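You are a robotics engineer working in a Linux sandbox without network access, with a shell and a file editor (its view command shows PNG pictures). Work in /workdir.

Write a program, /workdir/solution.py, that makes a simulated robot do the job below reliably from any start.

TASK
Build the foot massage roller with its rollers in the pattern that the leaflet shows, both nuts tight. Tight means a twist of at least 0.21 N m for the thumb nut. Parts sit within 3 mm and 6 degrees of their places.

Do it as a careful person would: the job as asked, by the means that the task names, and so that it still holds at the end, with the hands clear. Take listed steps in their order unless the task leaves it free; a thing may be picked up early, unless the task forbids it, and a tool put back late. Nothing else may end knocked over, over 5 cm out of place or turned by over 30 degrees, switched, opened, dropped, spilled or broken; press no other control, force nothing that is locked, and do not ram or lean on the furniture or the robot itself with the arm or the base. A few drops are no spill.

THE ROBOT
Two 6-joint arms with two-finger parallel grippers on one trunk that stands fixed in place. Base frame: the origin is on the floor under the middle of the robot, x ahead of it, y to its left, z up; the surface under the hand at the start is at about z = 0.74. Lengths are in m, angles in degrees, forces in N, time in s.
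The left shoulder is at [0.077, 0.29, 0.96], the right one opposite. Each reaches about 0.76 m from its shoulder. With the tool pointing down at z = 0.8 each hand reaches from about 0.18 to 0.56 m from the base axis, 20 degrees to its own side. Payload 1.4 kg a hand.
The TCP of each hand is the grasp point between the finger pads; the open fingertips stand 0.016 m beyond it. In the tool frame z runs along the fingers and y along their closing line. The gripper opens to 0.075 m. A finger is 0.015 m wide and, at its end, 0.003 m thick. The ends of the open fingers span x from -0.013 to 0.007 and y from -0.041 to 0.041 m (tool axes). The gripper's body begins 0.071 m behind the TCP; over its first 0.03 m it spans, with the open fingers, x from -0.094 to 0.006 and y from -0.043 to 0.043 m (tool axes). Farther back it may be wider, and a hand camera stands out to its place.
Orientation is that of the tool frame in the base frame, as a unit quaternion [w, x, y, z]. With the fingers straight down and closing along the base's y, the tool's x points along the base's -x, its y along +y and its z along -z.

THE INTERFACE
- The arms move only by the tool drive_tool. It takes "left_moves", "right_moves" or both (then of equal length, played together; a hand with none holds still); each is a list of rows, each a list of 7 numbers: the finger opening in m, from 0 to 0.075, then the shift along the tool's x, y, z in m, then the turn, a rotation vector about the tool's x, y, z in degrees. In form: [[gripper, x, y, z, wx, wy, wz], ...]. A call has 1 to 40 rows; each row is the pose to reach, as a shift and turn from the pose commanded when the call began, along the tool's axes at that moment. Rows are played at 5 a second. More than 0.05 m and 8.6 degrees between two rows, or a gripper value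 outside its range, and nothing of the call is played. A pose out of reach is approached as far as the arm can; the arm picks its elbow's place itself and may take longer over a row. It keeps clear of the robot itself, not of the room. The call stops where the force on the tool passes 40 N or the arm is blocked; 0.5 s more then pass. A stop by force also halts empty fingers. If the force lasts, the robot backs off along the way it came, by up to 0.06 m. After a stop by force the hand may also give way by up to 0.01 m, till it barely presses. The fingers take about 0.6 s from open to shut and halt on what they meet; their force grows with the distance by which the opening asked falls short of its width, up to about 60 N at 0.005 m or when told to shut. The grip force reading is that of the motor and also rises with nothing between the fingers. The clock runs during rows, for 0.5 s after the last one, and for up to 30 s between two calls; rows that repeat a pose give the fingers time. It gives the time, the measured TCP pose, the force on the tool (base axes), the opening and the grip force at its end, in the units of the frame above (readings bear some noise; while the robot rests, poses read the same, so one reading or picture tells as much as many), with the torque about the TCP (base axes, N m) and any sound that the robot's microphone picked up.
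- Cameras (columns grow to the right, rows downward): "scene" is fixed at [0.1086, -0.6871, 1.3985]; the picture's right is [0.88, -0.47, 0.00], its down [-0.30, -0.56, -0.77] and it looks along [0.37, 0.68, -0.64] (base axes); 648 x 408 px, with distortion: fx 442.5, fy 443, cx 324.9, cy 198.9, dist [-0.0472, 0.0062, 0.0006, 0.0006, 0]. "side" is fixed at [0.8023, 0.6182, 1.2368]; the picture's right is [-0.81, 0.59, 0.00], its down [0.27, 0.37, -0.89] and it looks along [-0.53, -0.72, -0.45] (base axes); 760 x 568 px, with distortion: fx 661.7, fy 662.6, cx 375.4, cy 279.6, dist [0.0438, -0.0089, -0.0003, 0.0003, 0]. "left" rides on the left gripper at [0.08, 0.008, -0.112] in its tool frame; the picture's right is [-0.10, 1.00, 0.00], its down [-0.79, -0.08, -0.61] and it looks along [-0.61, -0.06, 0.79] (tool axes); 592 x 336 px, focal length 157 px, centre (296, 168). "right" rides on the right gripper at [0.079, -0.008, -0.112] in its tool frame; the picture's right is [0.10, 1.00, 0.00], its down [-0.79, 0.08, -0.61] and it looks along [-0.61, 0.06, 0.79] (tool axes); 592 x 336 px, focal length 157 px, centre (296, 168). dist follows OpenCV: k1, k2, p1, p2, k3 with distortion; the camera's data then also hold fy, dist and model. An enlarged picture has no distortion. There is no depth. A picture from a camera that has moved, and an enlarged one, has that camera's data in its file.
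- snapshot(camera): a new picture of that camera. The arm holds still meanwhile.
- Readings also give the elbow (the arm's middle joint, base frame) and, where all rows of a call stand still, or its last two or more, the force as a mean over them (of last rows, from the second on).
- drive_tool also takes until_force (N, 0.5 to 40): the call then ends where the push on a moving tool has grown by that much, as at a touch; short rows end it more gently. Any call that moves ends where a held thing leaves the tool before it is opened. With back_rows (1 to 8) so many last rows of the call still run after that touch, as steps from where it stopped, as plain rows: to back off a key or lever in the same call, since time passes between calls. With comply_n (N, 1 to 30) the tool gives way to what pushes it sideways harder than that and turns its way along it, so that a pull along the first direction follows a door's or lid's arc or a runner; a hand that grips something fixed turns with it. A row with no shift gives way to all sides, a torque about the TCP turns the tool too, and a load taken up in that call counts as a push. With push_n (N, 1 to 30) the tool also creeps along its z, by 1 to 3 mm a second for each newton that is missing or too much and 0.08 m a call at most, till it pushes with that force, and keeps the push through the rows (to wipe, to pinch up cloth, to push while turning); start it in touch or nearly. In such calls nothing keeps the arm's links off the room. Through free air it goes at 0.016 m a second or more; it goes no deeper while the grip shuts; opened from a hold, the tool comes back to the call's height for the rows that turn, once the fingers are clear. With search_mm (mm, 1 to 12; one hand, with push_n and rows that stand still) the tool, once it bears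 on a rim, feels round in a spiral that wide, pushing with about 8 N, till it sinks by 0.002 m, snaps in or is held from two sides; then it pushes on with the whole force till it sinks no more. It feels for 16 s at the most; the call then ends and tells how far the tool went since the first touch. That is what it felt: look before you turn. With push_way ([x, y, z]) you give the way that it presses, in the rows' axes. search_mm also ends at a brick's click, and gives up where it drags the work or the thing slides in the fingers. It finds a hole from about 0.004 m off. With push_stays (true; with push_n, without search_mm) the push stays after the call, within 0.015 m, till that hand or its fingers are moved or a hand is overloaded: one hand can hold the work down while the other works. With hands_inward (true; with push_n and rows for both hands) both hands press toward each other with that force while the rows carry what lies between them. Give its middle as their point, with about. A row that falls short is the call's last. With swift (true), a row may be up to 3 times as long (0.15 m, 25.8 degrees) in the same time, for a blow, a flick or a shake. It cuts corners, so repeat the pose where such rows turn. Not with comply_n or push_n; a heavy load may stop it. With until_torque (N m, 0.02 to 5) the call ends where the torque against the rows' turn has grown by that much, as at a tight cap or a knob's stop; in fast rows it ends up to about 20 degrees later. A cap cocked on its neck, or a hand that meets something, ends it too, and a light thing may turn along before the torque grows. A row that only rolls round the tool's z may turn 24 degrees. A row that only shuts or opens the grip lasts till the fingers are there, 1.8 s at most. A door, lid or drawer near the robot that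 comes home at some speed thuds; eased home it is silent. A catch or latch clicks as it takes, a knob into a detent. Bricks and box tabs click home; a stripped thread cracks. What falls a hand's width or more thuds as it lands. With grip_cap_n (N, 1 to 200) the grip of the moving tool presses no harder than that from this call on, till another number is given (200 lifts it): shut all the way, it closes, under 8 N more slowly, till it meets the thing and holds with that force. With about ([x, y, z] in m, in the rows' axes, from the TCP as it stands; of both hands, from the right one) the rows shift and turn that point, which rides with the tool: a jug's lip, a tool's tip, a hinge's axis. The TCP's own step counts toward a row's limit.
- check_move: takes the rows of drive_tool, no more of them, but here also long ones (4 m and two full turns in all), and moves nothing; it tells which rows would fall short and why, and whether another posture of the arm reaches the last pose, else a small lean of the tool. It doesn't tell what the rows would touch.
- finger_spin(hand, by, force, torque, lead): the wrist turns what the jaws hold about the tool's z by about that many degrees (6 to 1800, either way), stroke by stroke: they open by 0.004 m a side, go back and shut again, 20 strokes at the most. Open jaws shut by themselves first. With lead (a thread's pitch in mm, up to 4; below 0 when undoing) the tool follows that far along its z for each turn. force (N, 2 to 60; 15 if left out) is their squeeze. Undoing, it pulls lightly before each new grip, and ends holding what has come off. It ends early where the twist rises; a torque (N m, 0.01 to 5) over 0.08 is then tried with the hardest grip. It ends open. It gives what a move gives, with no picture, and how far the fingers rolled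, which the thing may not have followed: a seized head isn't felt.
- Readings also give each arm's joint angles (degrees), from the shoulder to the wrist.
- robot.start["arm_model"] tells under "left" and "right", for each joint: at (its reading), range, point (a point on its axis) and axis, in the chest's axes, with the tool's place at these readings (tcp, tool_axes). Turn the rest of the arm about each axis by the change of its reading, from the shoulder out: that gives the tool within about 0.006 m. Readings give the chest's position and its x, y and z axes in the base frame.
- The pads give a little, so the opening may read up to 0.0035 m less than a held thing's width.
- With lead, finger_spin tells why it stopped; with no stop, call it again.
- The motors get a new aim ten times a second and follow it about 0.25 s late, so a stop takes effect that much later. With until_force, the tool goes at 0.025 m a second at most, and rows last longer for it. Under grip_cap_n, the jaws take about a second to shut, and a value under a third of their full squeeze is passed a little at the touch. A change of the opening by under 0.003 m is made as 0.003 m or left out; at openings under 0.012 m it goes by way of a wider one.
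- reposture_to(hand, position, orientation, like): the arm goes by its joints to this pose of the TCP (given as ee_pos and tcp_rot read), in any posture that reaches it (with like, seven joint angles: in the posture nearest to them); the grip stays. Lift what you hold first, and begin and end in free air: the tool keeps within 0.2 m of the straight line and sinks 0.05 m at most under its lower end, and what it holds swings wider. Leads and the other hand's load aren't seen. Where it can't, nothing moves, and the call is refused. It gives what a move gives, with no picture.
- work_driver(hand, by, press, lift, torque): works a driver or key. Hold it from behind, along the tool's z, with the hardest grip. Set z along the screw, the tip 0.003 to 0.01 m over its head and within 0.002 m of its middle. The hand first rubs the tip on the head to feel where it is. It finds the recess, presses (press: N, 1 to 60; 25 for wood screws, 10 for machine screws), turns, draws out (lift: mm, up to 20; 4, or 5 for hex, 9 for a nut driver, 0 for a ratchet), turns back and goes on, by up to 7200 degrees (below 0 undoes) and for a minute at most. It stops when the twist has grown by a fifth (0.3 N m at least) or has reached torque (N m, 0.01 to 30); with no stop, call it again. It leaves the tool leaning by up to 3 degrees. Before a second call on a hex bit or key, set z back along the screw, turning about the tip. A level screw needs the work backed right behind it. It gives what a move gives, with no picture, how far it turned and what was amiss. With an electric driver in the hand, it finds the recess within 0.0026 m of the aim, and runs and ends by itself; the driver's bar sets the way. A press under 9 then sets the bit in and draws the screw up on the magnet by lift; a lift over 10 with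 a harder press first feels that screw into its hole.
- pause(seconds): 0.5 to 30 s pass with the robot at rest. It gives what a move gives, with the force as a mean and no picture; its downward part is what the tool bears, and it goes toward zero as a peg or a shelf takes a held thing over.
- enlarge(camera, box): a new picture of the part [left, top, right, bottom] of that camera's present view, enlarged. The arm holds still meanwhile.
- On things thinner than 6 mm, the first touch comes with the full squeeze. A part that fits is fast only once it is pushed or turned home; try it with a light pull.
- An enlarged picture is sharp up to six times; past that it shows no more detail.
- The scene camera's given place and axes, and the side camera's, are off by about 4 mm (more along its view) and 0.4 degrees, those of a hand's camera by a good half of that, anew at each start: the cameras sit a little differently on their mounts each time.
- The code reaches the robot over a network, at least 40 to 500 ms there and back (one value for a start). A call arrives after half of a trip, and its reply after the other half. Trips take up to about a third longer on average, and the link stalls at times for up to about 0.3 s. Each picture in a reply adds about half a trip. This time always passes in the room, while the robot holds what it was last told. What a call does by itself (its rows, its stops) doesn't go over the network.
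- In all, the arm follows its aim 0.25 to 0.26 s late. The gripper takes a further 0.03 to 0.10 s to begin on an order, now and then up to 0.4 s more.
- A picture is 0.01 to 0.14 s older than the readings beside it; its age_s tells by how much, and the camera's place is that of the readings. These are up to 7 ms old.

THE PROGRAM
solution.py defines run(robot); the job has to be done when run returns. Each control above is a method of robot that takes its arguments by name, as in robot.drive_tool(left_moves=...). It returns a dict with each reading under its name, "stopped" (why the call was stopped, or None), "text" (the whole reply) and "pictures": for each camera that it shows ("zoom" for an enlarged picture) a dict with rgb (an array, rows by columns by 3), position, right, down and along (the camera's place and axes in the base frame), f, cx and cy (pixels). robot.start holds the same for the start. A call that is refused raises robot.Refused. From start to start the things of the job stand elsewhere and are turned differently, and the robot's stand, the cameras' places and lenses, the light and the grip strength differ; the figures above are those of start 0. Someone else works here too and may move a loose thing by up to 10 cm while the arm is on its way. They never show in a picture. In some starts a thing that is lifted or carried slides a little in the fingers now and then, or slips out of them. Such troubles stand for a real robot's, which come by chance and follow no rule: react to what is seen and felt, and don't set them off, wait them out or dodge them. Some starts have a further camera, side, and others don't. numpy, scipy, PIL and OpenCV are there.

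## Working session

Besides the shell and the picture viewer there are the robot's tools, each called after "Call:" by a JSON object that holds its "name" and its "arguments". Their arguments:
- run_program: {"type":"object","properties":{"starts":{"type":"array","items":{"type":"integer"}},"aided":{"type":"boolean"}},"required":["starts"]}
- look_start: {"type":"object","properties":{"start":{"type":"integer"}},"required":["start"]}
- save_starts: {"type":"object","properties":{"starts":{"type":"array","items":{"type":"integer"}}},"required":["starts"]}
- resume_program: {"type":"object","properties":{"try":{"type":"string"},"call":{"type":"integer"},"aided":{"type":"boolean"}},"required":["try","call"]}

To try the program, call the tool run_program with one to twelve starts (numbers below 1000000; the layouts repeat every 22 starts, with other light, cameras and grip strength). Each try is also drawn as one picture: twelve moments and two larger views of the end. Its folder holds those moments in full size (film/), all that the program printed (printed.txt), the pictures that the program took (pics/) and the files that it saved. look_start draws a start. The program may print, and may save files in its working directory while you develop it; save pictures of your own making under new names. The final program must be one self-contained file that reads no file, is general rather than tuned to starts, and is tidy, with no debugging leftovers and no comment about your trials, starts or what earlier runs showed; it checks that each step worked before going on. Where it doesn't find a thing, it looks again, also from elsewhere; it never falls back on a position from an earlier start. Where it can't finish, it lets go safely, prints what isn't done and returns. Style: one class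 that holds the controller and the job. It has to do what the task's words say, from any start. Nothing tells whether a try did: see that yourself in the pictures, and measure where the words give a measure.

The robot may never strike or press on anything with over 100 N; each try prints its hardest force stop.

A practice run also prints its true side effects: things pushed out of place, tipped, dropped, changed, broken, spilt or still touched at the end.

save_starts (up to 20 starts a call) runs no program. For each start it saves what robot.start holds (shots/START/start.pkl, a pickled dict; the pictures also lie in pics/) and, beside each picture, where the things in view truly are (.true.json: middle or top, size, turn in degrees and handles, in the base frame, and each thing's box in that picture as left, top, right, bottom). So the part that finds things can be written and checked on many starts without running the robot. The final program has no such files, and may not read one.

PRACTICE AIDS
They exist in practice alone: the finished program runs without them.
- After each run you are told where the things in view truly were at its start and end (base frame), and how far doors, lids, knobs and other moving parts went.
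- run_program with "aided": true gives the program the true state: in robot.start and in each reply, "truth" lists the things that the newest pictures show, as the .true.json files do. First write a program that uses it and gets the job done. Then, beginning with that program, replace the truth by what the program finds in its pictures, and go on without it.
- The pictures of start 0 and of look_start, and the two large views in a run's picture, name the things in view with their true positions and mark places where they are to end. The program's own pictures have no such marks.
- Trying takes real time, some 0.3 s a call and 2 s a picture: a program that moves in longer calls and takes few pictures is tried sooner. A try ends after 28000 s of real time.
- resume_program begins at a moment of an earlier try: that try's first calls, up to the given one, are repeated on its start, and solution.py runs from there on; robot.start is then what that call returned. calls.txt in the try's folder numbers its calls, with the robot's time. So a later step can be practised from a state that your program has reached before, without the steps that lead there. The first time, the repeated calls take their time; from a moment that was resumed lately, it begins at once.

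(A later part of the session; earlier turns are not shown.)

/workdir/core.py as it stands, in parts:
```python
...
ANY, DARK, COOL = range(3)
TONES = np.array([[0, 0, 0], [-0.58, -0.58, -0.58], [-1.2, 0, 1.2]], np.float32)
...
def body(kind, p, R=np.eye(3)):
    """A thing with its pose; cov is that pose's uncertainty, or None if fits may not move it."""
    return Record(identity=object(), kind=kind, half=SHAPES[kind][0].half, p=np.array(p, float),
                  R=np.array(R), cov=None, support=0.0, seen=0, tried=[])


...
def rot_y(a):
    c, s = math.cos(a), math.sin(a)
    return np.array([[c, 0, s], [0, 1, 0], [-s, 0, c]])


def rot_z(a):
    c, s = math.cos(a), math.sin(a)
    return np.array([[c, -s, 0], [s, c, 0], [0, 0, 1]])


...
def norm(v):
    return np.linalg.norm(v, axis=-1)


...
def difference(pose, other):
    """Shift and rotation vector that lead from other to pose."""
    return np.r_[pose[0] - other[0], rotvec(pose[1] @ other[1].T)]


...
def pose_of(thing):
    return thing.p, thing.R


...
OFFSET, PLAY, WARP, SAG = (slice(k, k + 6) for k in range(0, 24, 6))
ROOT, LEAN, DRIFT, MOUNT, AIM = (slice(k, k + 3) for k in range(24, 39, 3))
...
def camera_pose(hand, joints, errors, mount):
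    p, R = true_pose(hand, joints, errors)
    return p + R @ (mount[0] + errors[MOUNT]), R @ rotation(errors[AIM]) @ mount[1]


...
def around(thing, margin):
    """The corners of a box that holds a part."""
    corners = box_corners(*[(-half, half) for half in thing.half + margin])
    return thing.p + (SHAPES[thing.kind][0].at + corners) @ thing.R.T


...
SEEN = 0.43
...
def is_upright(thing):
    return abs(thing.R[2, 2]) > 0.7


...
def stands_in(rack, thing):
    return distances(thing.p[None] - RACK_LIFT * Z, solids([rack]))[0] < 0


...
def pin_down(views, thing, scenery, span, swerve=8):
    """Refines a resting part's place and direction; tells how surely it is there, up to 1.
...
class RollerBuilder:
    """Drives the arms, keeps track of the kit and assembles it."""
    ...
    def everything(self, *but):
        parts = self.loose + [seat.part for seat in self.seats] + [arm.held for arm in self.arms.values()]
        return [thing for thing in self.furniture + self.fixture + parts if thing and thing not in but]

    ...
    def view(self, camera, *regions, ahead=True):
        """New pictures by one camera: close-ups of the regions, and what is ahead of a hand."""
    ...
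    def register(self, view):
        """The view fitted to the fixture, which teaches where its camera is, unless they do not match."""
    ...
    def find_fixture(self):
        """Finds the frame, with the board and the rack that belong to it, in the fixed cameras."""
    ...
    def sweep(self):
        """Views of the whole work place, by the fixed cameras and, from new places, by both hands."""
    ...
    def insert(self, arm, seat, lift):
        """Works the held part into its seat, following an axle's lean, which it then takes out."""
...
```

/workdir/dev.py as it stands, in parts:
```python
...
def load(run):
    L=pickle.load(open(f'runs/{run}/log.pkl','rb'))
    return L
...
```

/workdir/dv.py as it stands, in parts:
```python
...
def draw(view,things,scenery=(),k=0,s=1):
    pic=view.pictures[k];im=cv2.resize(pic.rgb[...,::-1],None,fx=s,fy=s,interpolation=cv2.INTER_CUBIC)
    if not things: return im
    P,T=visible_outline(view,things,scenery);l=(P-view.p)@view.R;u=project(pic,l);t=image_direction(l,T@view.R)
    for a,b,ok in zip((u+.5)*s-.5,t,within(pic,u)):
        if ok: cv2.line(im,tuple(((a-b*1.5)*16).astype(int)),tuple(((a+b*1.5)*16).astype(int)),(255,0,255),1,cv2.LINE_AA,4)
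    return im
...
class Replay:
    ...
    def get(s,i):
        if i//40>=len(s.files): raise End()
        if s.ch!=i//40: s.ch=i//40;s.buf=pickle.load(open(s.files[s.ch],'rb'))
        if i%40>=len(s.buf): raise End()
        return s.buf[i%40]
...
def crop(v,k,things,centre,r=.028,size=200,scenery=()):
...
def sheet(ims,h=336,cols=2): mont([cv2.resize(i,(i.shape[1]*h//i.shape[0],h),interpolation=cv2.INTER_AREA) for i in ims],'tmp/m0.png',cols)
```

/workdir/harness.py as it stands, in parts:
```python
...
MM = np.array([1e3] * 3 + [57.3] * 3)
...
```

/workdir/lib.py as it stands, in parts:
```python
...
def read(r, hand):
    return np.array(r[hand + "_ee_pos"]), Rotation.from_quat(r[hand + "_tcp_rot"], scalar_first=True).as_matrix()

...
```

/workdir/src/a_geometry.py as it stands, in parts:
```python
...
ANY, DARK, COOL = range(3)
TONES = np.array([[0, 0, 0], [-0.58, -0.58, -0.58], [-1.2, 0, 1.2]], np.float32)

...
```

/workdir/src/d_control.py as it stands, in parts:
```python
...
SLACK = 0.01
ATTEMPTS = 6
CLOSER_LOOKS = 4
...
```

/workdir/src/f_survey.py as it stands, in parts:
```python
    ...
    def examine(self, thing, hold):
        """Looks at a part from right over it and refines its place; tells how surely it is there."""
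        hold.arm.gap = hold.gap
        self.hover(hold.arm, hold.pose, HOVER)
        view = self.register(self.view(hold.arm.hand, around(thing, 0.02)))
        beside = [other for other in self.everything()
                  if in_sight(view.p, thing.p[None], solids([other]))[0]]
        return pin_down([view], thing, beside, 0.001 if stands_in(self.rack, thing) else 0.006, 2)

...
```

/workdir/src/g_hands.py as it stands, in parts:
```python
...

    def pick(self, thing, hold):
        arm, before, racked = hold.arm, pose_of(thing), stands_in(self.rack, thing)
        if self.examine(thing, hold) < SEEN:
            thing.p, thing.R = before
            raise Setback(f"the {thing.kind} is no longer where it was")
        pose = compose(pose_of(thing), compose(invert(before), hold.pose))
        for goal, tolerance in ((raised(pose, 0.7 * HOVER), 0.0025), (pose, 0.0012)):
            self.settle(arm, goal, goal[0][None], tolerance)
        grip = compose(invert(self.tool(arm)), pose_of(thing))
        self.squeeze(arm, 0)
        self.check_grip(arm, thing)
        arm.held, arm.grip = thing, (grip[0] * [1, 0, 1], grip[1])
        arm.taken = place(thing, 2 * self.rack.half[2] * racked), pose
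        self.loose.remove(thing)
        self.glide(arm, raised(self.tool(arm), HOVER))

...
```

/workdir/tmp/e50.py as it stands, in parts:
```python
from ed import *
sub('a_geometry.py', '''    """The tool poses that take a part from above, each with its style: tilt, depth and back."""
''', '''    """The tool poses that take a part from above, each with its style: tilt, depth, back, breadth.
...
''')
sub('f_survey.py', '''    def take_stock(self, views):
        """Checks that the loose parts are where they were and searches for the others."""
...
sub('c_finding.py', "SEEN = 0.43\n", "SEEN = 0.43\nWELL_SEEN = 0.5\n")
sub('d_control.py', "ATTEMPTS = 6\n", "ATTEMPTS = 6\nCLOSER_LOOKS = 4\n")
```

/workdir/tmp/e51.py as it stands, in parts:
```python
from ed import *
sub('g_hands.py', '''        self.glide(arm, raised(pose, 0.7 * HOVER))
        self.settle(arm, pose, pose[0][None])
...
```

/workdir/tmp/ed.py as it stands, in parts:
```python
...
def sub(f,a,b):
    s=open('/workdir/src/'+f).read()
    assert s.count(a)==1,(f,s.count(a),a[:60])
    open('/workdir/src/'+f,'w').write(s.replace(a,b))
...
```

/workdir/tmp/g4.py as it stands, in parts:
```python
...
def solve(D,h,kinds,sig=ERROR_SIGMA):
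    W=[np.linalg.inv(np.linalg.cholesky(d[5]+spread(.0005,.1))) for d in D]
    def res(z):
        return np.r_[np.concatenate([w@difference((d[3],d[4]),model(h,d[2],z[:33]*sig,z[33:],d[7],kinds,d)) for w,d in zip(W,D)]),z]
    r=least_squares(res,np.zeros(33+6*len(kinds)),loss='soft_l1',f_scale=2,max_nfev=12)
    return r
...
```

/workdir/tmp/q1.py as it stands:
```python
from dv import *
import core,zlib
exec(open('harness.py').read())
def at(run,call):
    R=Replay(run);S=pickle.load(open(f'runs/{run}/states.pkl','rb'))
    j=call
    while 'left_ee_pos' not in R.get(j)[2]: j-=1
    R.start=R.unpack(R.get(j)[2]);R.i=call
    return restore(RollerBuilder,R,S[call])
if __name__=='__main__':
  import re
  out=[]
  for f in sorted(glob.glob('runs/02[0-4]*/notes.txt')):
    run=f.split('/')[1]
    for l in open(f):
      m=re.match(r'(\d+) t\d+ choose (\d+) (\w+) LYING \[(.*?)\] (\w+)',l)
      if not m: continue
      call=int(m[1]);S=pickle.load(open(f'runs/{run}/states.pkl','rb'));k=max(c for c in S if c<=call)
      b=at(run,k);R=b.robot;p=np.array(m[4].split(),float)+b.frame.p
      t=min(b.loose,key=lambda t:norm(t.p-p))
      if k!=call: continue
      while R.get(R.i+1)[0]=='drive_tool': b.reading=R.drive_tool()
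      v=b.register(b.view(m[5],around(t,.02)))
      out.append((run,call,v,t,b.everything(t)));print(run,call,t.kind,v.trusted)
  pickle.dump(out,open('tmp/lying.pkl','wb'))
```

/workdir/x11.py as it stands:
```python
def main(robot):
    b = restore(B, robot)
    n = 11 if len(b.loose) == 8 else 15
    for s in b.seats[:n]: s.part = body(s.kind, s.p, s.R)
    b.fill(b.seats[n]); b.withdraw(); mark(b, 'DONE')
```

```bash
cd /workdir; cp core.py solution.py; cut -c1-130 runs/041_start440004/notes.txt
```

```text
0 t1260 MARK 15
0 t1260 NOTE nochoice
0 t1260 SETBACK no ribbed can be brought to its place
0 t1260 MARK setback
42 t1308 reg side 0.60 0.60 0.60 0.00
42 t1308 part ribbed False 0.16 0.33 545 [-2.29 -2.29 -0.16  0.15 -0.21 -0.  ]
51 t1352 stock False 3 4
51 t1352 NOTE nochoice
51 t1352 SETBACK no ribbed can be brought to its place
51 t1352 MARK setback
94 t1405 reg side 0.59 0.59 0.59 0.01
94 t1405 part ribbed False 0.20 0.37 554 [-1.66 -2.13  0.02  0.52  0.21 -0.  ]
97 t1434 reg left 0.31 0.32 0.37 0.00
108 t1454 stock False 3 4
108 t1454 NOTE nochoice
108 t1454 SETBACK no ribbed can be brought to its place
108 t1454 MARK setback
151 t1507 reg side 0.60 0.59 0.60 0.01
151 t1507 part ribbed False 0.18 0.34 527 [-2.07 -2.43  0.27  0.88  0.5   0.  ]
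157 t1545 reg left 0.41 0.44 0.44 0.00
163 t1557 stock False 3 4
163 t1557 NOTE nochoice
163 t1557 SETBACK no ribbed can be brought to its place
163 t1557 MARK setback
206 t1608 reg side 0.58 0.58 0.59 0.01
206 t1608 part ribbed False 0.17 0.33 540 [-2.   -2.31  0.12  0.22 -0.36  0.  ]
209 t1638 reg left 0.41 0.44 0.44 0.00
215 t1647 stock False 3 4
215 t1647 NOTE nochoice
215 t1647 SETBACK no ribbed can be brought to its place
215 t1647 MARK setback
222 t1663 reg left 0.56 0.76 0.75 8.28
258 t1700 reg side 0.59 0.59 0.59 0.01
258 t1700 part ribbed False 0.18 0.33 544 [-1.93 -1.88 -0.17  0.37  0.32 -0.  ]
258 t1700 stock True 4 4
258 t1700 choose 15 ribbed LYING [-0.19  0.32 -0.02] left (60, 0.008, 0, np.float64(0.028)) 3.48 4.57 0.02 -69
261 t1731 reg left 0.37 0.32 0.32 0.00
261 t1731 pick 0.39 37.70 
261 t1731 SETBACK the ribbed is no longer where it was
261 t1731 MARK setback
Traceback (most recent call last):
  File "solution.py", line 1926, in run
    try: main(r)
         ~~~~^^^
  File "solution.py", line 2002, in main
    b.fill(b.seats[n]); b.withdraw(); mark(b, 'DONE')
    ~~~~~~^^^^^^^^^^^^
  File "solution.py", line 1980, in fill
    def fill(b, seat): mark(b, b.seats.index(seat)); super().fill(seat)
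                                                     ~~~~~~~~~~~~^^^^^^
  File "solution.py", line 1856, in fill
    self.persist(f"fit the {seat.kind}", partial(self.mount, seat))
    ~~~~~~~~~~~~^^^^^^^^^^^^^^^^^^^^^^^^^^^^^^^^^^^^^^^^^^^^^^^^^^^
  File "solution.py", line 1850, in persist
    raise Setback(f"{ATTEMPTS} attempts to {purpose} have failed")
<run_path>.Setback: 6 attempts to fit the ribbed have failed
```

```bash
cd /workdir; cat > tmp/w6.py <<'E'
import sys; sys.path.insert(0,'tmp')
from q1 import *
run='041_start440004'
b=at(run,215);R=b.robot
arm=b.arms['left']
def go():
    while R.get(R.i+1)[0]=='drive_tool': b.reading=R.drive_tool()
ims=[]
t=body('ribbed',(.2064,.3482,.754),rot_z(.02)@rot_y(math.pi/2))
for k in range(8):
    go();v0=b.view('left');v=b.register(v0);print(R.i,np.degrees(arm.looked_from).round(),round(getattr(v,'support',0),2),difference(pose_of(v),pose_of(v0))*MM,np.sqrt(np.diag(v0.prior))*MM)
R.i=258;go();v0=b.view('left',around(t,.02));v=b.register(v0);print(R.i,np.degrees(arm.looked_from).round(),np.sqrt(np.diag(v0.prior))*MM)
ims=[draw(v,b.fixture+[t],b.everything()),crop(v,1,[t],t.p,.05,336)]
for n in 'OFFSET PLAY WARP SAG LEAN AIM'.split(): print(n,np.degrees(arm.errors[globals()[n]]))
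for n in 'ROOT DRIFT MOUNT'.split(): print(n,1e3*(arm.errors[globals()[n]]))
sheet(ims,400,3)
E
./py tmp/w6.py
```

```text
218 [-37.  15.  -2. -34.   9.  31.] 0.9 [-0.13  0.06 -0.93  0.06  0.   -0.14] [1.35 1.32 1.33 0.21 0.23 0.24]
220 [-27.  -1.  17. -38.  -8. -20.] 0.87 [-0.47 -0.66 -0.78  0.12  0.06 -0.03] [1.16 1.21 1.16 0.18 0.22 0.23]
222 [-35.   7.   9. -20.  -2.  45.] 0.75 [ 3.07 -1.27  7.58  0.34  0.64  0.24] [1.22 1.16 1.15 0.18 0.2  0.23]
224 [ -6. -11.  28. -21.  -1.  37.] 0.8 [-0.72  1.2   1.06  0.06 -0.02  0.01] [1.14 1.06 1.07 0.14 0.23 0.22]
226 [ 17.  -2.  19. -21.  -1. -21.] 0.82 [ 0.62  0.08  0.97 -0.03 -0.16 -0.01] [1.14 1.17 1.13 0.13 0.19 0.23]
228 [ 15.  19.  -5. -18.  -1.  -4.] 0.71 [ 0.86  0.17  0.24  0.03 -0.22  0.16] [1.11 1.19 1.18 0.13 0.22 0.21]
230 [  0.  34. -28. -11.  -2.  -0.] 0.89 [ 1.47 -0.9  -1.71 -0.06 -0.1   0.06] [1.09 1.3  1.25 0.11 0.23 0.21]
232 [-18.  33. -27. -10.  -2.  38.] 0.82 [ 0.9   0.52 -1.24 -0.   -0.16  0.05] [1.11 1.31 1.03 0.11 0.14 0.23]
261 [ 11.  29.  33. -36.   3.  -9.] [1.84 1.19 1.32 0.16 0.28 0.23]
OFFSET [ 0.11  1.34  0.68  0.57  0.97 -0.15]
PLAY [ 0.  0. -0. -0. -0. -0.]
WARP [ 0.01  0.05 -0.01  0.03  0.    0.  ]
SAG [ 0.   -0.01  0.12 -0.15  0.14 -0.01]
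LEAN [ 0.26 -0.84 -0.04]
AIM [-0.12 -0.03 -0.07]
ROOT [ 5.52 -0.04 14.46]
DRIFT [ 0.22 -0.02 -0.26]
MOUNT [ 1.27  2.32 -2.23]
```

View /workdir/tmp/m0.png

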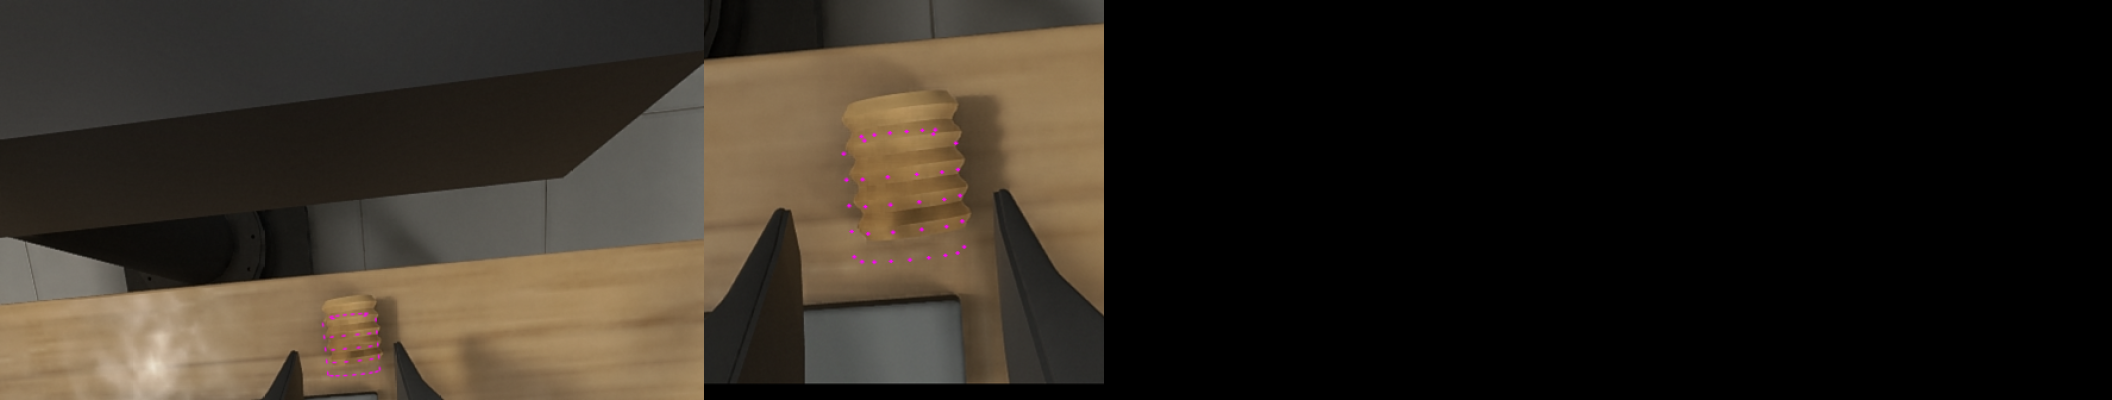

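```bash
cd /workdir; cat > tmp/w7.py <<'E'
import sys; sys.path.insert(0,'tmp')
from q1 import *
ims=[]
for f in sorted(glob.glob('runs/034*/notes.txt')):
    run=f.split('/')[1]
    R=Replay(run)
    if R.get(2)[0]!='enlarge': R.start['pictures'].pop('side',None)
    b=RollerBuilder(R);b.find_fixture()
    try: views=b.sweep()
    except End: continue
    print(run,[int(100*v.support) for v in views if v.trusted],[(1e3*a.errors[ROOT]).round() for a in b.arms.values()])
    for v,p in ((views[2],[-.155,.1,0]),(views[3],[-.155,.25,0]),(views[16],[-.155,-.2,0])):
        i=crop(v,0,b.fixture,b.board.p+b.board.R@p,.025,150)
        ims.append(i if i is not None else np.zeros((150,150,3),np.uint8))
sheet(ims,150,9)
E
time ./py tmp/w7.py
```

```text
034_start100 [89, 94, 91, 90, 67, 89, 87, 81, 92, 90, 86, 92, 81, 84, 79, 91, 92, 90] [array([-10.,  -1.,   1.]), array([-2., -2.,  1.])]
034_start102 [90, 89, 87, 88, 68, 85, 86, 88, 88, 86, 77, 85, 59, 86, 90, 82, 91] [array([ 19., -10.,   4.]), array([ 24., -13.,   4.])]
034_start103 [90, 88, 83, 86, 77, 85, 80, 89, 91, 87, 79, 80, 74, 81, 90, 85, 83, 86] [array([16.,  4., -0.]), array([-1., -6., -1.])]
034_start46 [91, 93, 84, 89, 81, 87, 82, 88, 90, 91, 78, 86, 74, 76, 83, 89, 87, 85] [array([ 6., -0.,  2.]), array([ 2., -3., -0.])]
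034_start50 [86, 93, 80, 86, 77, 84, 84, 88, 92, 93, 92, 92, 81, 90, 75, 90, 77, 87] [array([ 14.,   3., -12.]), array([ 2., -3., -0.])]
034_start66 [93, 92, 92, 84, 81, 92, 87, 92, 92, 91, 85, 89, 80, 87, 86, 89, 91, 83] [array([ 9., -2.,  4.]), array([14., -4.,  2.])]
034_start69 [92, 90, 92, 85, 72, 85, 91, 88, 91, 89, 81, 85, 76, 85, 86, 92, 85] [array([-12.,  -7.,   4.]), array([ 0., -4., -0.])]
034_start71 [93, 88, 89, 92, 77, 90, 81, 91, 93, 89, 80, 87, 67, 86, 90, 86, 82, 88] [array([-3.,  1.,  5.]), array([9., 1., 2.])]
034_start74 [92, 91, 90, 89, 72, 81, 84, 83, 91, 89, 90, 89, 74, 87, 80, 88, 82, 88] [array([-8.,  5.,  1.]), array([ 6.,  2., -1.])]
034_start77 [92, 91, 90, 92, 79, 83, 85, 89, 89, 89, 92, 91, 72, 84, 69, 85, 89, 90] [array([ 3.,  7., -0.]), array([-7.,  5.,  0.])]
034_start80 [92, 86, 85, 88, 67, 87, 85, 91, 92, 87, 77, 85, 62, 87, 86, 84, 81] [array([5., 1., 3.]), array([15., -5.,  4.])]
034_start91 [93, 93, 88, 86, 66, 83, 86, 89, 90, 90, 82, 89, 75, 87, 85, 87, 86, 90] [array([-13.,   6.,   4.]), array([ 1.,  8., -1.])]
real	0m23.956s
user	0m23.827s
sys	0m0.267s
```

View /workdir/tmp/m0.png

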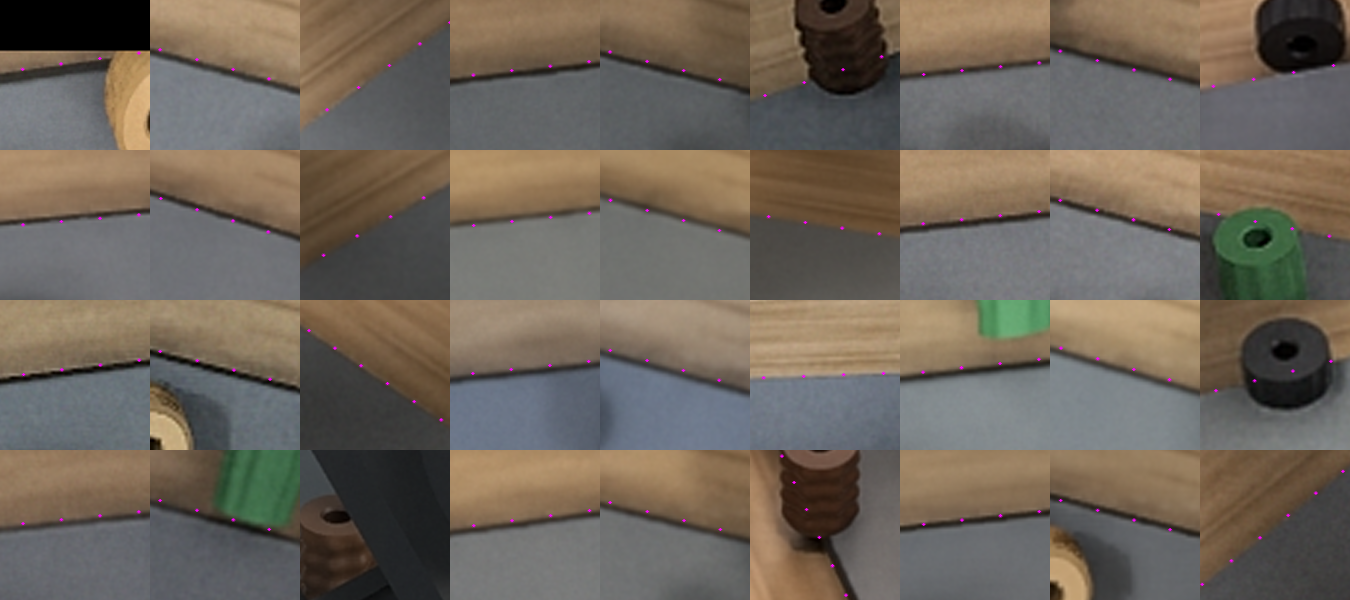

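```bash
cd /workdir; cat > tmp/w8.py <<'E'
import sys; sys.path.insert(0,'tmp')
from q1 import *
orig=core.flat_outline
def flat(part,centre,R,eye):
    P,T,O,tone=orig(part,centre,R,eye)
    if part.rim==COOL: tone=np.where((P-centre)[:,2]<0,3,tone)
    return P,T,O,tone
core.flat_outline=flat
T0=core.TONES.copy()
class C(RollerBuilder):
    def learn(b,v):
        a=b.arms.get(v.camera)
        if a:
            d=difference((v.p,v.R),camera_pose(a.hand,a.looked_from,a.errors,a.mount));b.I.append((d@np.linalg.solve(v.prior,d),norm(d[:3])*1e3))
        super().learn(v)
runs=[f.split('/')[1] for f in sorted(glob.glob('runs/03[34]*/notes.txt'))]
for name,t in [('cool',T0[2]),('dark',T0[1]),('mix',(T0[1]+T0[2])/2),('mix2',(.3*T0[1]+T0[2]))][int(sys.argv[1])::2]:
    core.TONES=np.r_[T0,t[None]];out=[]
    for run in runs+['038_start440004']:
        R=Replay(run)
        if run[:3]=='038':
            r=R.pause();R.start={**r,'pictures':{c:R.snapshot(camera=c)['pictures'][c] for c in ['scene','side','left','right']}}
        elif R.get(2)[0]!='enlarge': R.start['pictures'].pop('side',None)
        b=C(R);b.I=[];b.find_fixture()
        try: views=b.sweep()
        except End: continue
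        I=np.array(b.I);out.append((np.mean([getattr(v,'support',0) for v in views[:16]]),np.mean([v.support for v in views[16:]]),I[:,0].mean(),I[:,0].max(),np.abs([1e3*a.errors[ROOT][2] for a in b.arms.values()]).max()))
    out=np.array(out);print(name,np.round(out.mean(0),3).tolist(),'\n chi',out[:,2].round().astype(int),'\n z',out[:,4].round().astype(int),flush=True)
E
(./py tmp/w8.py 0 > tmp/o0.txt 2>&1 & ./py tmp/w8.py 1 > tmp/o1.txt 2>&1; wait); cat tmp/o0.txt tmp/o1.txt
```

```text
DIVERGED 17 enlarge drive_tool
cool [0.856, 0.851, 3.256, 12.542, 3.949] 
 chi [3 7 3 3 3 3 3 4 2 2 3 2 3 3 3 7 3 3 3 2 2 4 3 6] 
 z [ 2 11  5  4  4  4  5  3  2  1  4  1  4  1  2 12  4  4  5  1  0  4  4  8]
DIVERGED 16 enlarge drive_tool
DIVERGED 19 enlarge drive_tool
DIVERGED 18 enlarge drive_tool
DIVERGED 17 enlarge drive_tool
DIVERGED 16 enlarge drive_tool
DIVERGED 18 enlarge drive_tool
DIVERGED 20 enlarge drive_tool
mix [0.852, 0.869, 7.417, 53.769, 4.724] 
 chi [ 5  2  6  5  8  2  6 25  4  9  5  5  7  7  6  8 15  8] 
 z [ 2  4  6  6  7  4  6  5  2  5  1  2  6  4  7 13  1  3]
DIVERGED 16 enlarge drive_tool
DIVERGED 19 enlarge drive_tool
DIVERGED 18 enlarge drive_tool
DIVERGED 20 enlarge drive_tool
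DIVERGED 17 enlarge drive_tool
DIVERGED 18 enlarge drive_tool
DIVERGED 18 enlarge drive_tool
DIVERGED 20 enlarge drive_tool
dark [0.852, 0.862, 7.459, 51.948, 5.233] 
 chi [ 4  2  6  5  8  2  7  9  5  5 22  7  7  6  8 15  8] 
 z [ 1  4  7  7  7  4  6  5  0  2 10  6  4  8 14  1  3]
DIVERGED 16 enlarge drive_tool
DIVERGED 19 enlarge drive_tool
DIVERGED 18 enlarge drive_tool
DIVERGED 16 enlarge drive_tool
DIVERGED 18 enlarge drive_tool
DIVERGED 20 enlarge drive_tool
mix2 [0.858, 0.867, 2.557, 7.617, 3.626] 
 chi [2 2 3 2 8 2 2 2 2 2 3 2 2 2 2 2 2 2 2] 
 z [3 4 4 4 7 4 5 1 4 1 4 1 3 4 6 5 1 4 6]
```

```bash
cd /workdir; python3 - <<'E'
s=open('tmp/w8.py').read()
s=s.replace("        super().learn(v)\n","""        super().learn(v)
    def rest(b,*a):
        while b.robot.get(b.robot.i+1)[0]=='drive_tool': b.reading=b.robot.drive_tool()
    reach=rest
""")
s=s.replace("[('cool',T0[2]),('dark',T0[1]),('mix',(T0[1]+T0[2])/2),('mix2',(.3*T0[1]+T0[2]))]","[((k,al),k*T0[1]+T0[2]) for k,al in ((0,0),(.15,0),(.3,0),(.5,0),(.15,1),(.3,1))]")
s=s.replace("core.TONES=np.r_[T0,t[None]];","core.TONES=np.r_[T0,t[None]];core.TONES[2]=t if name[1] else T0[2];")
open('tmp/w8.py','w').write(s)
E
(./py tmp/w8.py 0 > tmp/o0.txt 2>&1 & ./py tmp/w8.py 1 > tmp/o1.txt 2>&1; wait); cat tmp/o0.txt tmp/o1.txt
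```

```text
(0, 0) [0.856, 0.853, 3.239, 12.322, 3.949] 
 chi [3 7 3 3 3 3 3 3 4 2 2 3 2 3 3 3 7 3 3 3 2 2 4 3 6] 
 z [ 2 11  5  4  4  4  4  5  3  2  1  4  1  4  1  2 12  4  4  5  1  0  4  4  8]
(0.3, 0) [0.86, 0.862, 4.436, 30.992, 4.638] 
 chi [ 2  7  2  3  2  8  2  2  8 16  2  2  2  3  2  2  7  2  2  2 18  2  2  7  2] 
 z [ 3 11  4  4  4  7  4  5  3 10  1  4  1  4  1  3 12  4  6  5  8  1  4  3  6]
(0.15, 1) [0.864, 0.861, 2.597, 9.658, 3.846] 
 chi [2 7 2 3 2 2 2 2 3 2 2 2 2 3 2 2 7 2 2 2 2 2 2 2 2] 
 z [ 3 11  3  4  4  4  4  5  3  2  1  4  1  4  1  3 12  4  4  5  1  1  4  4  6]
(0.15, 0) [0.863, 0.862, 2.596, 9.656, 3.858] 
 chi [2 7 2 3 2 2 2 2 3 2 2 2 2 3 2 2 7 2 2 2 2 2 2 2 2] 
 z [ 3 11  3  4  4  4  5  5  3  2  1  4  1  4  1  3 12  4  4  5  1  1  4  4  6]
(0.5, 0) [0.854, 0.861, 6.64, 52.768, 5.505] 
 chi [ 7  7  2  3  2  8  2  6  8 16  2  8  4  9  2  6  7  2  7  6 18  2  8 15  8] 
 z [ 4 11  4  4  4  7  4  6  3 10  1 12  3  5  1  4 12  4  4  8  8  1 13  1  3]
(0.3, 1) [0.859, 0.862, 4.164, 28.504, 4.433] 
 chi [ 2  7  2  3  2  2  2  2  6 16  2  2  2  3  2  2  7  2  2  2 19  2  2  7  2] 
 z [ 3 11  3  4  4  3  4  5  3 10  1  4  1  3  1  3 12  4  5  5  9  1  4  3  6]
```

```bash
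cd /workdir; cat > tmp/w9.py <<'E'
import sys; sys.path.insert(0,'tmp')
exec(open('tmp/w8.py').read().split('runs=')[0])
core.flat_outline=orig
class D(C):
    def matched(b,*a):
        r=super().matched(*a);b.S.append(round(float(r.support),2));return r
    def register(b,v):
        b.S=[];n=len(b.I);r=super().register(v)
        if len(b.S)>1 or len(b.I)>n and b.I[-1][0]>15: print('  ',b.robot.i,v.camera,b.S,b.I[n:],difference(pose_of(r),pose_of(v))*MM);ims.append(draw(r,b.fixture))
        return r
ims=[]
runs=[f.split('/')[1] for f in sorted(glob.glob('runs/03[34]*/notes.txt'))]
for k,run in ((.15,runs[1]),(.3,runs[9]),(.3,runs[20]),(.3,runs[23])):
    core.TONES=T0.copy();core.TONES[2]+=k*T0[1];print(run)
    R=Replay(run)
    if R.get(2)[0]!='enlarge': R.start['pictures'].pop('side',None)
    b=D(R);b.I=[];b.find_fixture();b.sweep()
sheet(ims,380,2)
E
./py tmp/w9.py
```

```text
033_start50
   18 left [0.16, 0.86, 0.86] [(np.float64(61.51789184679975), np.float64(8.924874416068146))] [-7.5  -4.31 -2.2  -0.22  0.13 -0.69]
033_start74
   14 left [0.61, 0.72, 0.72] [(np.float64(17.440346287075347), np.float64(5.002096853106534))] [ 0.78 -4.37 -2.3  -0.76  0.22 -0.09]
   16 left [0.56, 0.73, 0.73] [(np.float64(209.20048993590976), np.float64(13.755287347873455))] [ -4.63  -1.11 -12.91   0.39  -1.67   0.3 ]
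034_start74
   14 left [0.6, 0.74, 0.74] [(np.float64(42.51886081666554), np.float64(6.336591196363076))] [ 4.26 -0.91 -4.6  -1.31  0.75 -0.21]
   16 left [0.53, 0.72, 0.72] [(np.float64(217.15502587851674), np.float64(12.757733638064852))] [ -6.08  -2.51 -10.93   0.91  -1.88   0.14]
034_start91
   14 left [0.58, 0.72, 0.72] [(np.float64(40.00312482354722), np.float64(3.974922827511857))] [-2.29 -3.25  0.01 -1.11 -0.55 -0.08]
   16 left [0.47, 0.76, 0.75] [(np.float64(31.766688541375707), np.float64(2.803158390272452))] [0.76 2.68 0.28 0.77 0.23 0.07]
```

View /workdir/tmp/m0.png

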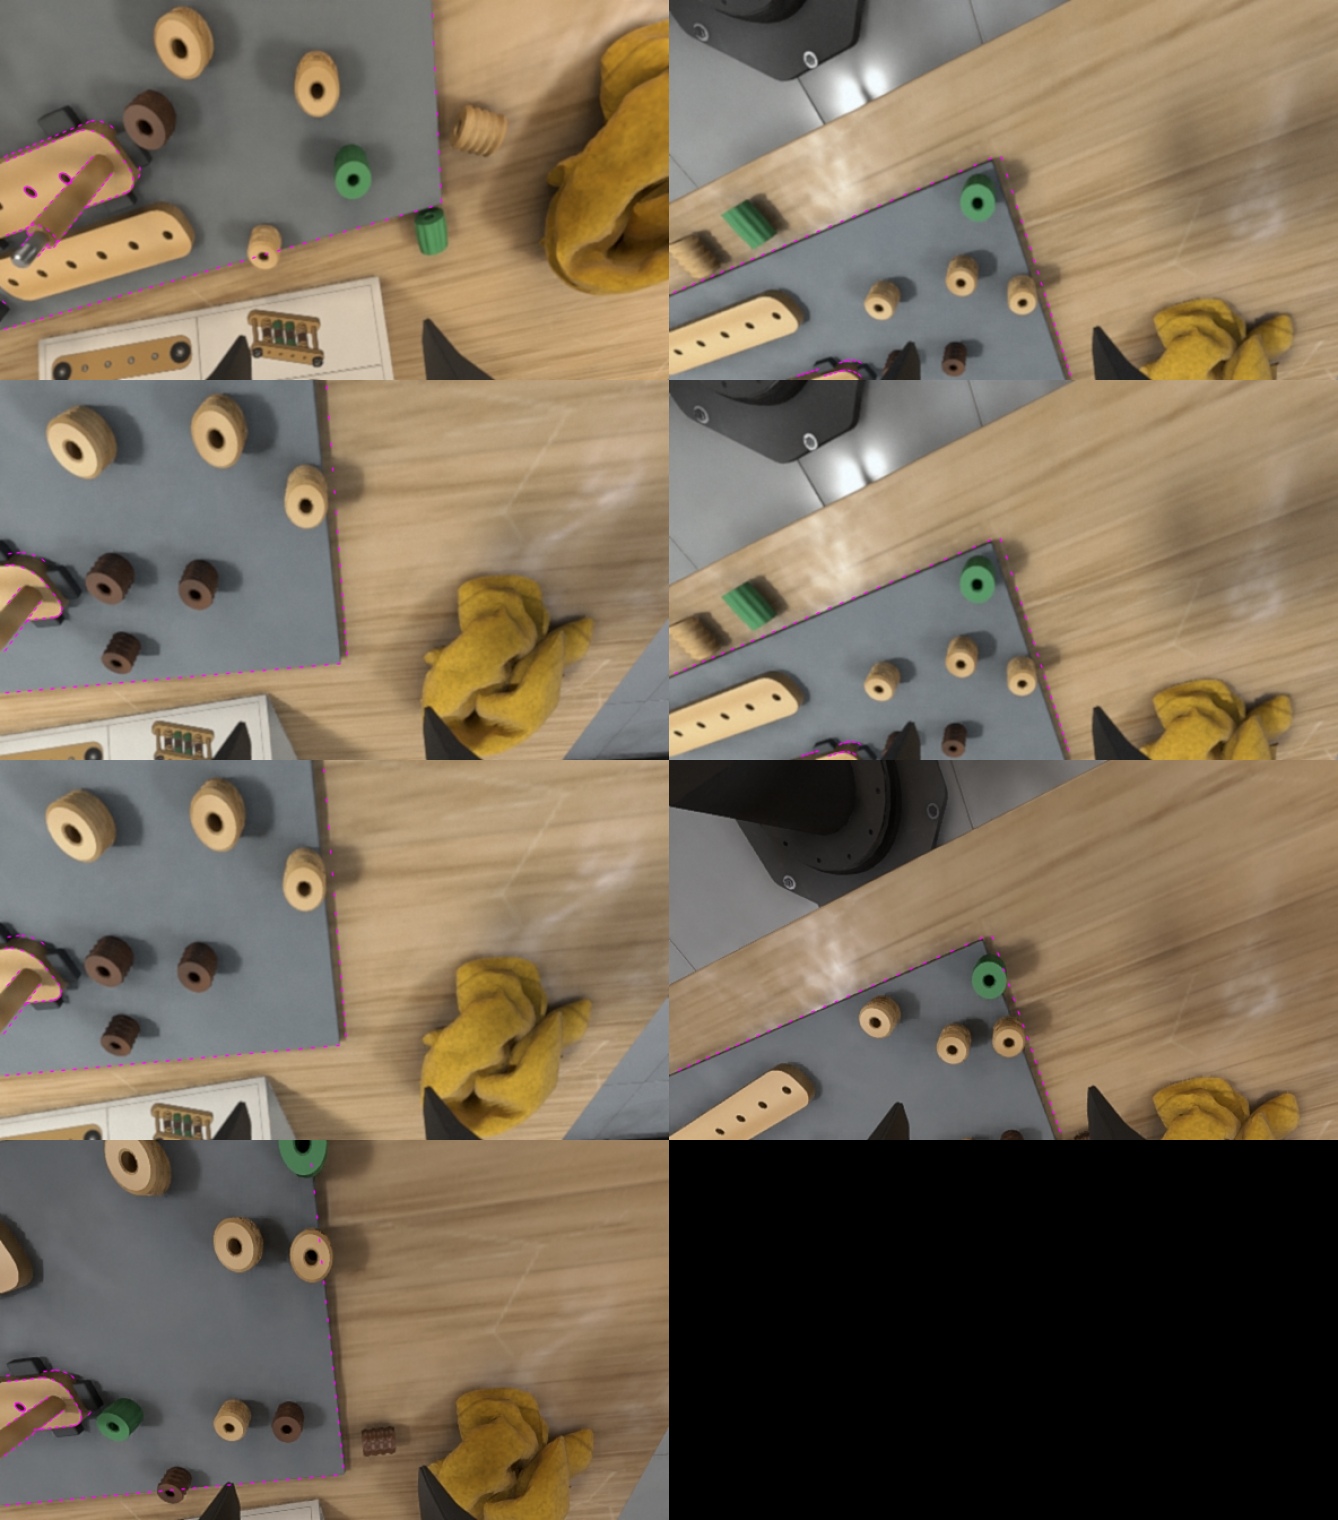

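```bash
cd /workdir; grep " reg " runs/0{29,30,31,32,33,34,35}*/notes.txt | awk '{if ($7>$5+0.1 && $7>0.62) print}' | sed 's/runs\///; s/\/notes.txt//' | cut -c1-80; grep -h " pick " runs/03[34]*/notes.txt | sed 's/.*\[//; s/\].*//' | awk 'NF==6{d=sqrt($1^2+$2^2); h[int(d)]++} END{for(k=0;k<12;k++) printf "%d:%d ",k,h[k]}'
```

```text
031_start26:55 t1100 reg left 0.61 0.87 0.86 8.35
032_start50:18 t24 reg left 0.13 0.86 0.87 8.32
032_start50:436 t572 reg left 0.47 0.85 0.85 6.90
032_start50:653 t859 reg left 0.55 0.84 0.86 10.60
032_start50:742 t986 reg left 0.38 0.69 0.68 2.08
032_start50:749 t1001 reg left 0.18 0.86 0.87 9.76
032_start50:751 t1004 reg left 0.37 0.89 0.89 2.55
032_start50:761 t1018 reg left 0.25 0.89 0.89 6.33
032_start50:818 t1088 reg left 0.51 0.88 0.87 10.91
032_start50:826 t1106 reg left 0.35 0.89 0.88 8.38
032_start50:900 t1198 reg left 0.48 0.91 0.90 6.65
032_start50:1068 t1437 reg right 0.50 0.65 0.65 5.02
032_start50:1074 t1444 reg right 0.58 0.73 0.74 11.85
032_start50:1180 t1569 reg side 0.47 0.68 0.68 11.84
032_start50:1192 t1582 reg side 0.42 0.88 0.88 9.31
032_start50:1221 t1614 reg right 0.57 0.72 0.70 5.73
032_start50:1235 t1624 reg side 0.49 0.65 0.66 12.81
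032_start50:1355 t1731 reg right 0.51 0.65 0.63 7.64
032_start50:1558 t1939 reg left 0.62 0.82 0.81 6.85
032_start50:1587 t1979 reg left 0.34 0.82 0.83 5.08
032_start50:1740 t2235 reg left 0.18 0.73 0.73 10.83
032_start50:1743 t2235 reg side 0.60 0.71 0.71 14.38
032_start50:1780 t2296 reg left 0.23 0.78 0.78 7.50
032_start50:1794 t2320 reg left 0.21 0.87 0.87 13.65
032_start50:1815 t2354 reg left 0.33 0.86 0.86 5.28
032_start53:47 t62 reg side 0.28 0.87 0.87 8.72
032_start57:278 t310 reg left 0.46 0.68 0.68 6.76
032_start57:768 t945 reg side 0.60 0.85 0.85 6.75
032_start59:848 t1073 reg left 0.62 0.81 0.82 3.15
032_start59:890 t1141 reg left 0.62 0.80 0.80 2.12
032_start60:47 t54 reg side 0.31 0.90 0.90 17.61
032_start61:186 t268 reg left 0.59 0.74 0.75 2.93
032_start64:553 t755 reg left 0.57 0.67 0.67 2.33
032_start65:47 t50 reg side 0.39 0.88 0.88 10.48
032_start65:568 t656 reg left 0.45 0.75 0.75 3.56
033_start46:463 t565 reg right 0.55 0.79 0.78 4.34
033_start50:18 t24 reg left 0.18 0.87 0.87 8.64
033_start50:501 t641 reg left 0.52 0.83 0.83 8.24
033_start50:789 t1044 reg left 0.39 0.85 0.85 11.11
033_start50:1116 t1521 reg left 0.19 0.80 0.80 11.28
033_start50:1126 t1539 reg left 0.14 0.77 0.77 6.39
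033_start50:1183 t1621 reg left 0.40 0.84 0.84 6.79
033_start50:1193 t1638 reg left 0.22 0.72 0.72 10.16
033_start50:1203 t1658 reg left 0.32 0.80 0.79 10.99
033_start50:1245 t1714 reg left 0.41 0.84 0.84 6.24
033_start50:1255 t1733 reg left 0.23 0.74 0.74 9.29
033_start50:1265 t1752 reg left 0.33 0.81 0.81 6.30
033_start50:1307 t1809 reg left 0.38 0.85 0.85 7.39
033_start50:1317 t1826 reg left 0.24 0.87 0.85 10.27
033_start50:1340 t1856 reg left 0.46 0.76 0.73 3.89
033_start50:1353 t1876 reg left 0.25 0.74 0.74 8.72
033_start50:1375 t1917 reg left 0.29 0.46 0.85 10.30
033_start50:1417 t1973 reg left 0.44 0.83 0.83 5.44
033_start50:1427 t1990 reg left 0.21 0.91 0.91 9.95
033_start50:1479 t2065 reg left 0.42 0.83 0.83 6.28
033_start50:1491 t2084 reg left 0.21 0.79 0.79 9.61
033_start67:163 t216 reg left 0.61 0.79 0.80 6.63
033_start69:357 t465 reg left 0.55 0.80 0.80 5.90
033_start69:412 t545 reg right 0.60 0.71 0.71 1.60
033_start71:354 t599 reg left 0.54 0.73 0.73 3.59
033_start73:31 t42 reg right 0.61 0.76 0.76 1.37
033_start74:404 t629 reg right 0.55 0.79 0.79 3.54
034_start100:792 t939 reg scene 0.59 0.83 0.83 7.97
034_start50:18 t24 reg left 0.16 0.85 0.84 9.08
034_start50:248 t304 reg side 0.60 0.78 0.78 7.94
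034_start50:819 t1011 reg left 0.44 0.84 0.86 10.56
034_start66:239 t323 reg right 0.61 0.81 0.81 1.48
034_start66:254 t334 reg right 0.56 0.64 0.69 1.74
034_start69:192 t226 reg left 0.61 0.80 0.80 7.11
034_start80:31 t38 reg right 0.50 0.63 0.63 3.61
035_start50:18 t24 reg left 0.19 0.85 0.85 8.81
0:252 1:58 2:12 3:8 4:4 5:6 6:1 7:1 8:0 9:0 10:0 11:0 
```

```bash
cd /workdir; sed -i 's/((0,0),(.15,0),(.3,0),(.5,0),(.15,1),(.3,1))/((.06,1),(.1,1),(.2,1),(.24,1))/' tmp/w8.py; (./py tmp/w8.py 0 > tmp/o0.txt 2>&1 & ./py tmp/w8.py 1 > tmp/o1.txt 2>&1; wait); cat tmp/o0.txt tmp/o1.txt | grep -v " z "
```

```text
(0.06, 1) [0.865, 0.862, 2.67, 10.228, 3.838] 
 chi [2 6 3 3 2 2 2 2 3 2 2 2 2 3 2 2 7 2 2 2 2 2 2 3 3] 
(0.2, 1) [0.863, 0.861, 2.806, 10.875, 3.858] 
 chi [2 7 2 3 2 2 2 2 8 2 2 2 2 3 2 2 7 2 2 2 2 2 2 2 2] 
(0.1, 1) [0.865, 0.862, 2.605, 9.573, 3.854] 
 chi [2 7 2 3 2 2 2 2 3 2 2 2 2 3 2 2 7 2 2 2 2 2 2 2 2] 
(0.24, 1) [0.861, 0.861, 3.463, 19.185, 4.115] 
 chi [ 2  7  2  3  2  2  2  2  8  2  2  2  2  3  2  2  7  2  2  2 18  2  2  2  2] 
```

```bash
cd /workdir/tmp; cat > e52.py <<'E'
from ed import *
sub('a_geometry.py', "[-1.2, 0, 1.2]]", "[-1.26, -0.06, 1.14]]")
sub('f_survey.py', "else 0.006, 2)", "else 0.012, 2)")
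sub('d_control.py', "ATTEMPTS = 6", "ATTEMPTS = 8")
sub('g_hands.py', '''    def pick(self, thing, hold):
''', '''    def pick(self, thing, hold):
        """Lifts a part. One that surveys keep finding may be half hidden, so each try asks less."""
''')
sub('g_hands.py', "self.examine(thing, hold) < SEEN:", "self.examine(thing, hold) < SEEN * 0.85 ** (len(thing.tried) - 1):")
E
python3 e52.py; cd ..; ./build.sh; cat > tmp/w10.py <<'E'
import sys; sys.path.insert(0,'tmp')
from q1 import *
import re
for f in sorted(glob.glob('runs/034*/notes.txt'))[int(sys.argv[1])::2]:
    run=f.split('/')[1];St=pickle.load(open(f'runs/{run}/states.pkl','rb'));n=0
    for l in open(f):
      m=re.match(r'(\d+) t\d+ choose (\d+) (\w+) \w+ \[(.*?)\] (\w+)',l)
      if not m: continue
      call=int(m[1])
      if call not in St: continue
      b=at(run,call);R=b.robot;p=np.array(m[4].split(),float)+b.frame.p
      t=min(b.loose,key=lambda t:norm(t.p-p))
      if stands_in(b.rack,t): continue
      while R.get(R.i+1)[0]=='drive_tool': b.reading=R.drive_tool()
      v=b.register(b.view(m[5],around(t,.02)));P=pose_of(t);o=[];n+=1
      for span in (.006,.012):
        t.p,t.R=P;o.append((round(float(pin_down([v],t,b.everything(t),span,2)),2),(t.p-P[0])*1e3))
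      if norm(o[0][1]-o[1][1])>1 or min(o[0][0],o[1][0])<.52: print(run,call,t.kind,is_upright(t),o,flush=True)
    print(run,n)
E
(./py tmp/w10.py 0 > tmp/o0.txt 2>&1 & ./py tmp/w10.py 1 > tmp/o1.txt 2>&1; wait); cat tmp/o0.txt tmp/o1.txt; ./rs.sh x11.py 038_start440004 267
```

```text
034_start100 402 knobbly True [(0.1, array([-6.43, -5.34, -0.  ])), (0.09, array([-11.47, -12.24,   0.  ]))]
034_start100 14
034_start103 14
034_start50 13
034_start69 0
034_start74 15
034_start80 606 ribbed False [(0.62, array([-5.04,  2.65, -0.01])), (0.55, array([10.17, -0.04, -0.01]))]
034_start80 16
034_start102 15
034_start46 410 knobbly True [(0.29, array([-2.73,  6.25, -0.  ])), (0.23, array([-0.68, 14.31,  0.  ]))]
034_start46 15
034_start66 211 axle False [(0.51, array([2.2 , 1.97, 0.  ])), (0.51, array([ 2.19,  1.92, -0.  ]))]
034_start66 16
034_start71 15
034_start77 15
034_start91 15
```

Call:
{"name": "resume_program", "arguments": {"try": "038_start440004", "call": 942}}

```text
start 440004: the program ran to its end; ended at 1380 s after 80 calls; force stops 0; side effects: none; picture: runs/042_start440004/film.png
truly, at the start (base frame, m): roller axle middle [0.48, -0.12, 0.814], turned -90.0 degrees; roller axle middle [0.48, -0.168, 0.814], turned -90.0 degrees; roller axle middle [0.48, -0.216, 0.814], turned -90.0 degrees; roller axle middle [0.48, -0.264, 0.814], turned -90.0 degrees; ribbed roller middle [0.502, 0.243, 0.768], turned 11.0 degrees; fluted roller middle [0.423, 0.234, 0.768], turned -13.0 degrees; fluted roller middle [0.258, -0.209, 0.768], turned -163.0 degrees; ribbed roller middle [0.211, 0.349, 0.754], turned 93.0 degrees; knobbly roller middle [0.436, 0.323, 0.768], turned -78.0 degrees; knobbly roller middle [0.388, 0.321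, 0.768], turned -112.0 degrees; knobbly roller middle [0.368, -0.24, 0.768], turned 8.0 degrees; knobbly roller middle [0.21, 0.223, 0.754], turned 93.0 degrees; ribbed roller middle [0.301, 0.342, 0.768], turned -112.0 degrees; fluted roller middle [0.435, 0.175, 0.768], turned 5.0 degrees; fluted roller middle [0.432, -0.166, 0.768], turned -46.0 degrees; ribbed roller middle [0.51, 0.308, 0.768], turned 132.0 degrees
truly, at the end (base frame, m): roller axle middle [0.4, -0.022, 0.817], turned -101.0 degrees; roller axle middle [0.399, 0.013, 0.817], turned -76.0 degrees; roller axle middle [0.399, 0.046, 0.817], turned -77.0 degrees; roller axle middle [0.399, 0.08, 0.817], turned -32.0 degrees; ribbed roller middle [0.399, 0.08, 0.786], turned -69.0 degrees; fluted roller middle [0.399, 0.046, 0.786], turned -103.0 degrees; fluted roller middle [0.399, 0.013, 0.85], turned -124.0 degrees; ribbed roller middle [0.399, -0.022, 0.85], turned 38.0 degrees; knobbly roller middle [0.4, 0.046, 0.818], turned -168.0 degrees; knobbly roller middle [0.399, 0.08, 0.818], turned 159.0 degrees; knobbly roller middle [0.4, 0.012, 0.818], turned 82.0 degrees; knobbly roller middle [0.399, -0.022, 0.818], turned 5.0 degrees; ribbed roller middle [0.399, 0.079, 0.85], turned 118.0 degrees; fluted roller middle [0.399, 0.045, 0.85], turned -65.0 degrees; fluted roller middle [0.4, 0.012, 0.786], turned 11.0 degrees; ribbed roller middle [0.399, -0.022, 0.786], turned 42.0 degrees
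calls 80 real 216 cpu 32
```

```bash
cd /workdir; cp core.py solution.py; cut -c1-130 runs/042_start440004/notes.txt
```

```text
0 t1260 MARK 15
0 t1260 NOTE nochoice
0 t1260 SETBACK no ribbed can be brought to its place
0 t1260 MARK setback
42 t1308 reg side 0.60 0.60 0.60 0.05
42 t1308 part ribbed False 0.18 0.35 544 [-2.09 -2.39 -0.06  0.04 -0.26 -0.  ]
42 t1308 stock True 4 4
42 t1308 choose 15 ribbed LYING [-0.19  0.32 -0.02] left (60, 0.008, 0, np.float64(0.028)) 3.48 4.57 0.02 -69
45 t1339 reg left 0.55 0.52 0.52 4.30
48 t1343  settle 16.08 3 2.40
49 t1344  settle 10.42 1 1.12
51 t1348 pick 0.51 26.20 [-3.3  -2.68 -0.   -0.   -0.    2.78]
51 t1348 MARK held
56 t1354 reg side 0.59 0.60 0.60 0.02
56 t1354  seen ['le', 'ri', 'sc', 'si'] [-3.47  6.96 -1.12 -0.37 -0.08  0.16] 164 0.65
57 t1357  settle 10.78 1 0.37
61 t1357 reg side 0.62 0.24 0.25 0.03
61 t1357  seen ['le', 'ri', 'sc', 'si'] [ 0.94  0.86 -0.55  1.11  0.07  0.15] 166 0.69
65 t1362  settle 1.68 4 0.89
66 t1365  lower 36.00 True  off [-0.77 -1.21 37.2 ] lag [-0.13  0.23  1.28  0.03 -0.01  0.01] [-0.4, -0.1, 1.7] 26.20
67 t1367  lower 24.00 True  off [ 0.1  -0.47 24.69] lag [0.7  0.47 0.76 0.08 0.01 0.09] [-0.4, 0.1, 1.0] 26.20
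72 t1372  settle 2.32 5 0.38
79 t1375 reg side 0.60 0.60 0.60 0.02
79 t1375 part ribbed True 0.53 0.74 137 [-0.47 -0.56  0.7   0.17 -0.09 -0.  ]
80 t1380 MARK DONE
```

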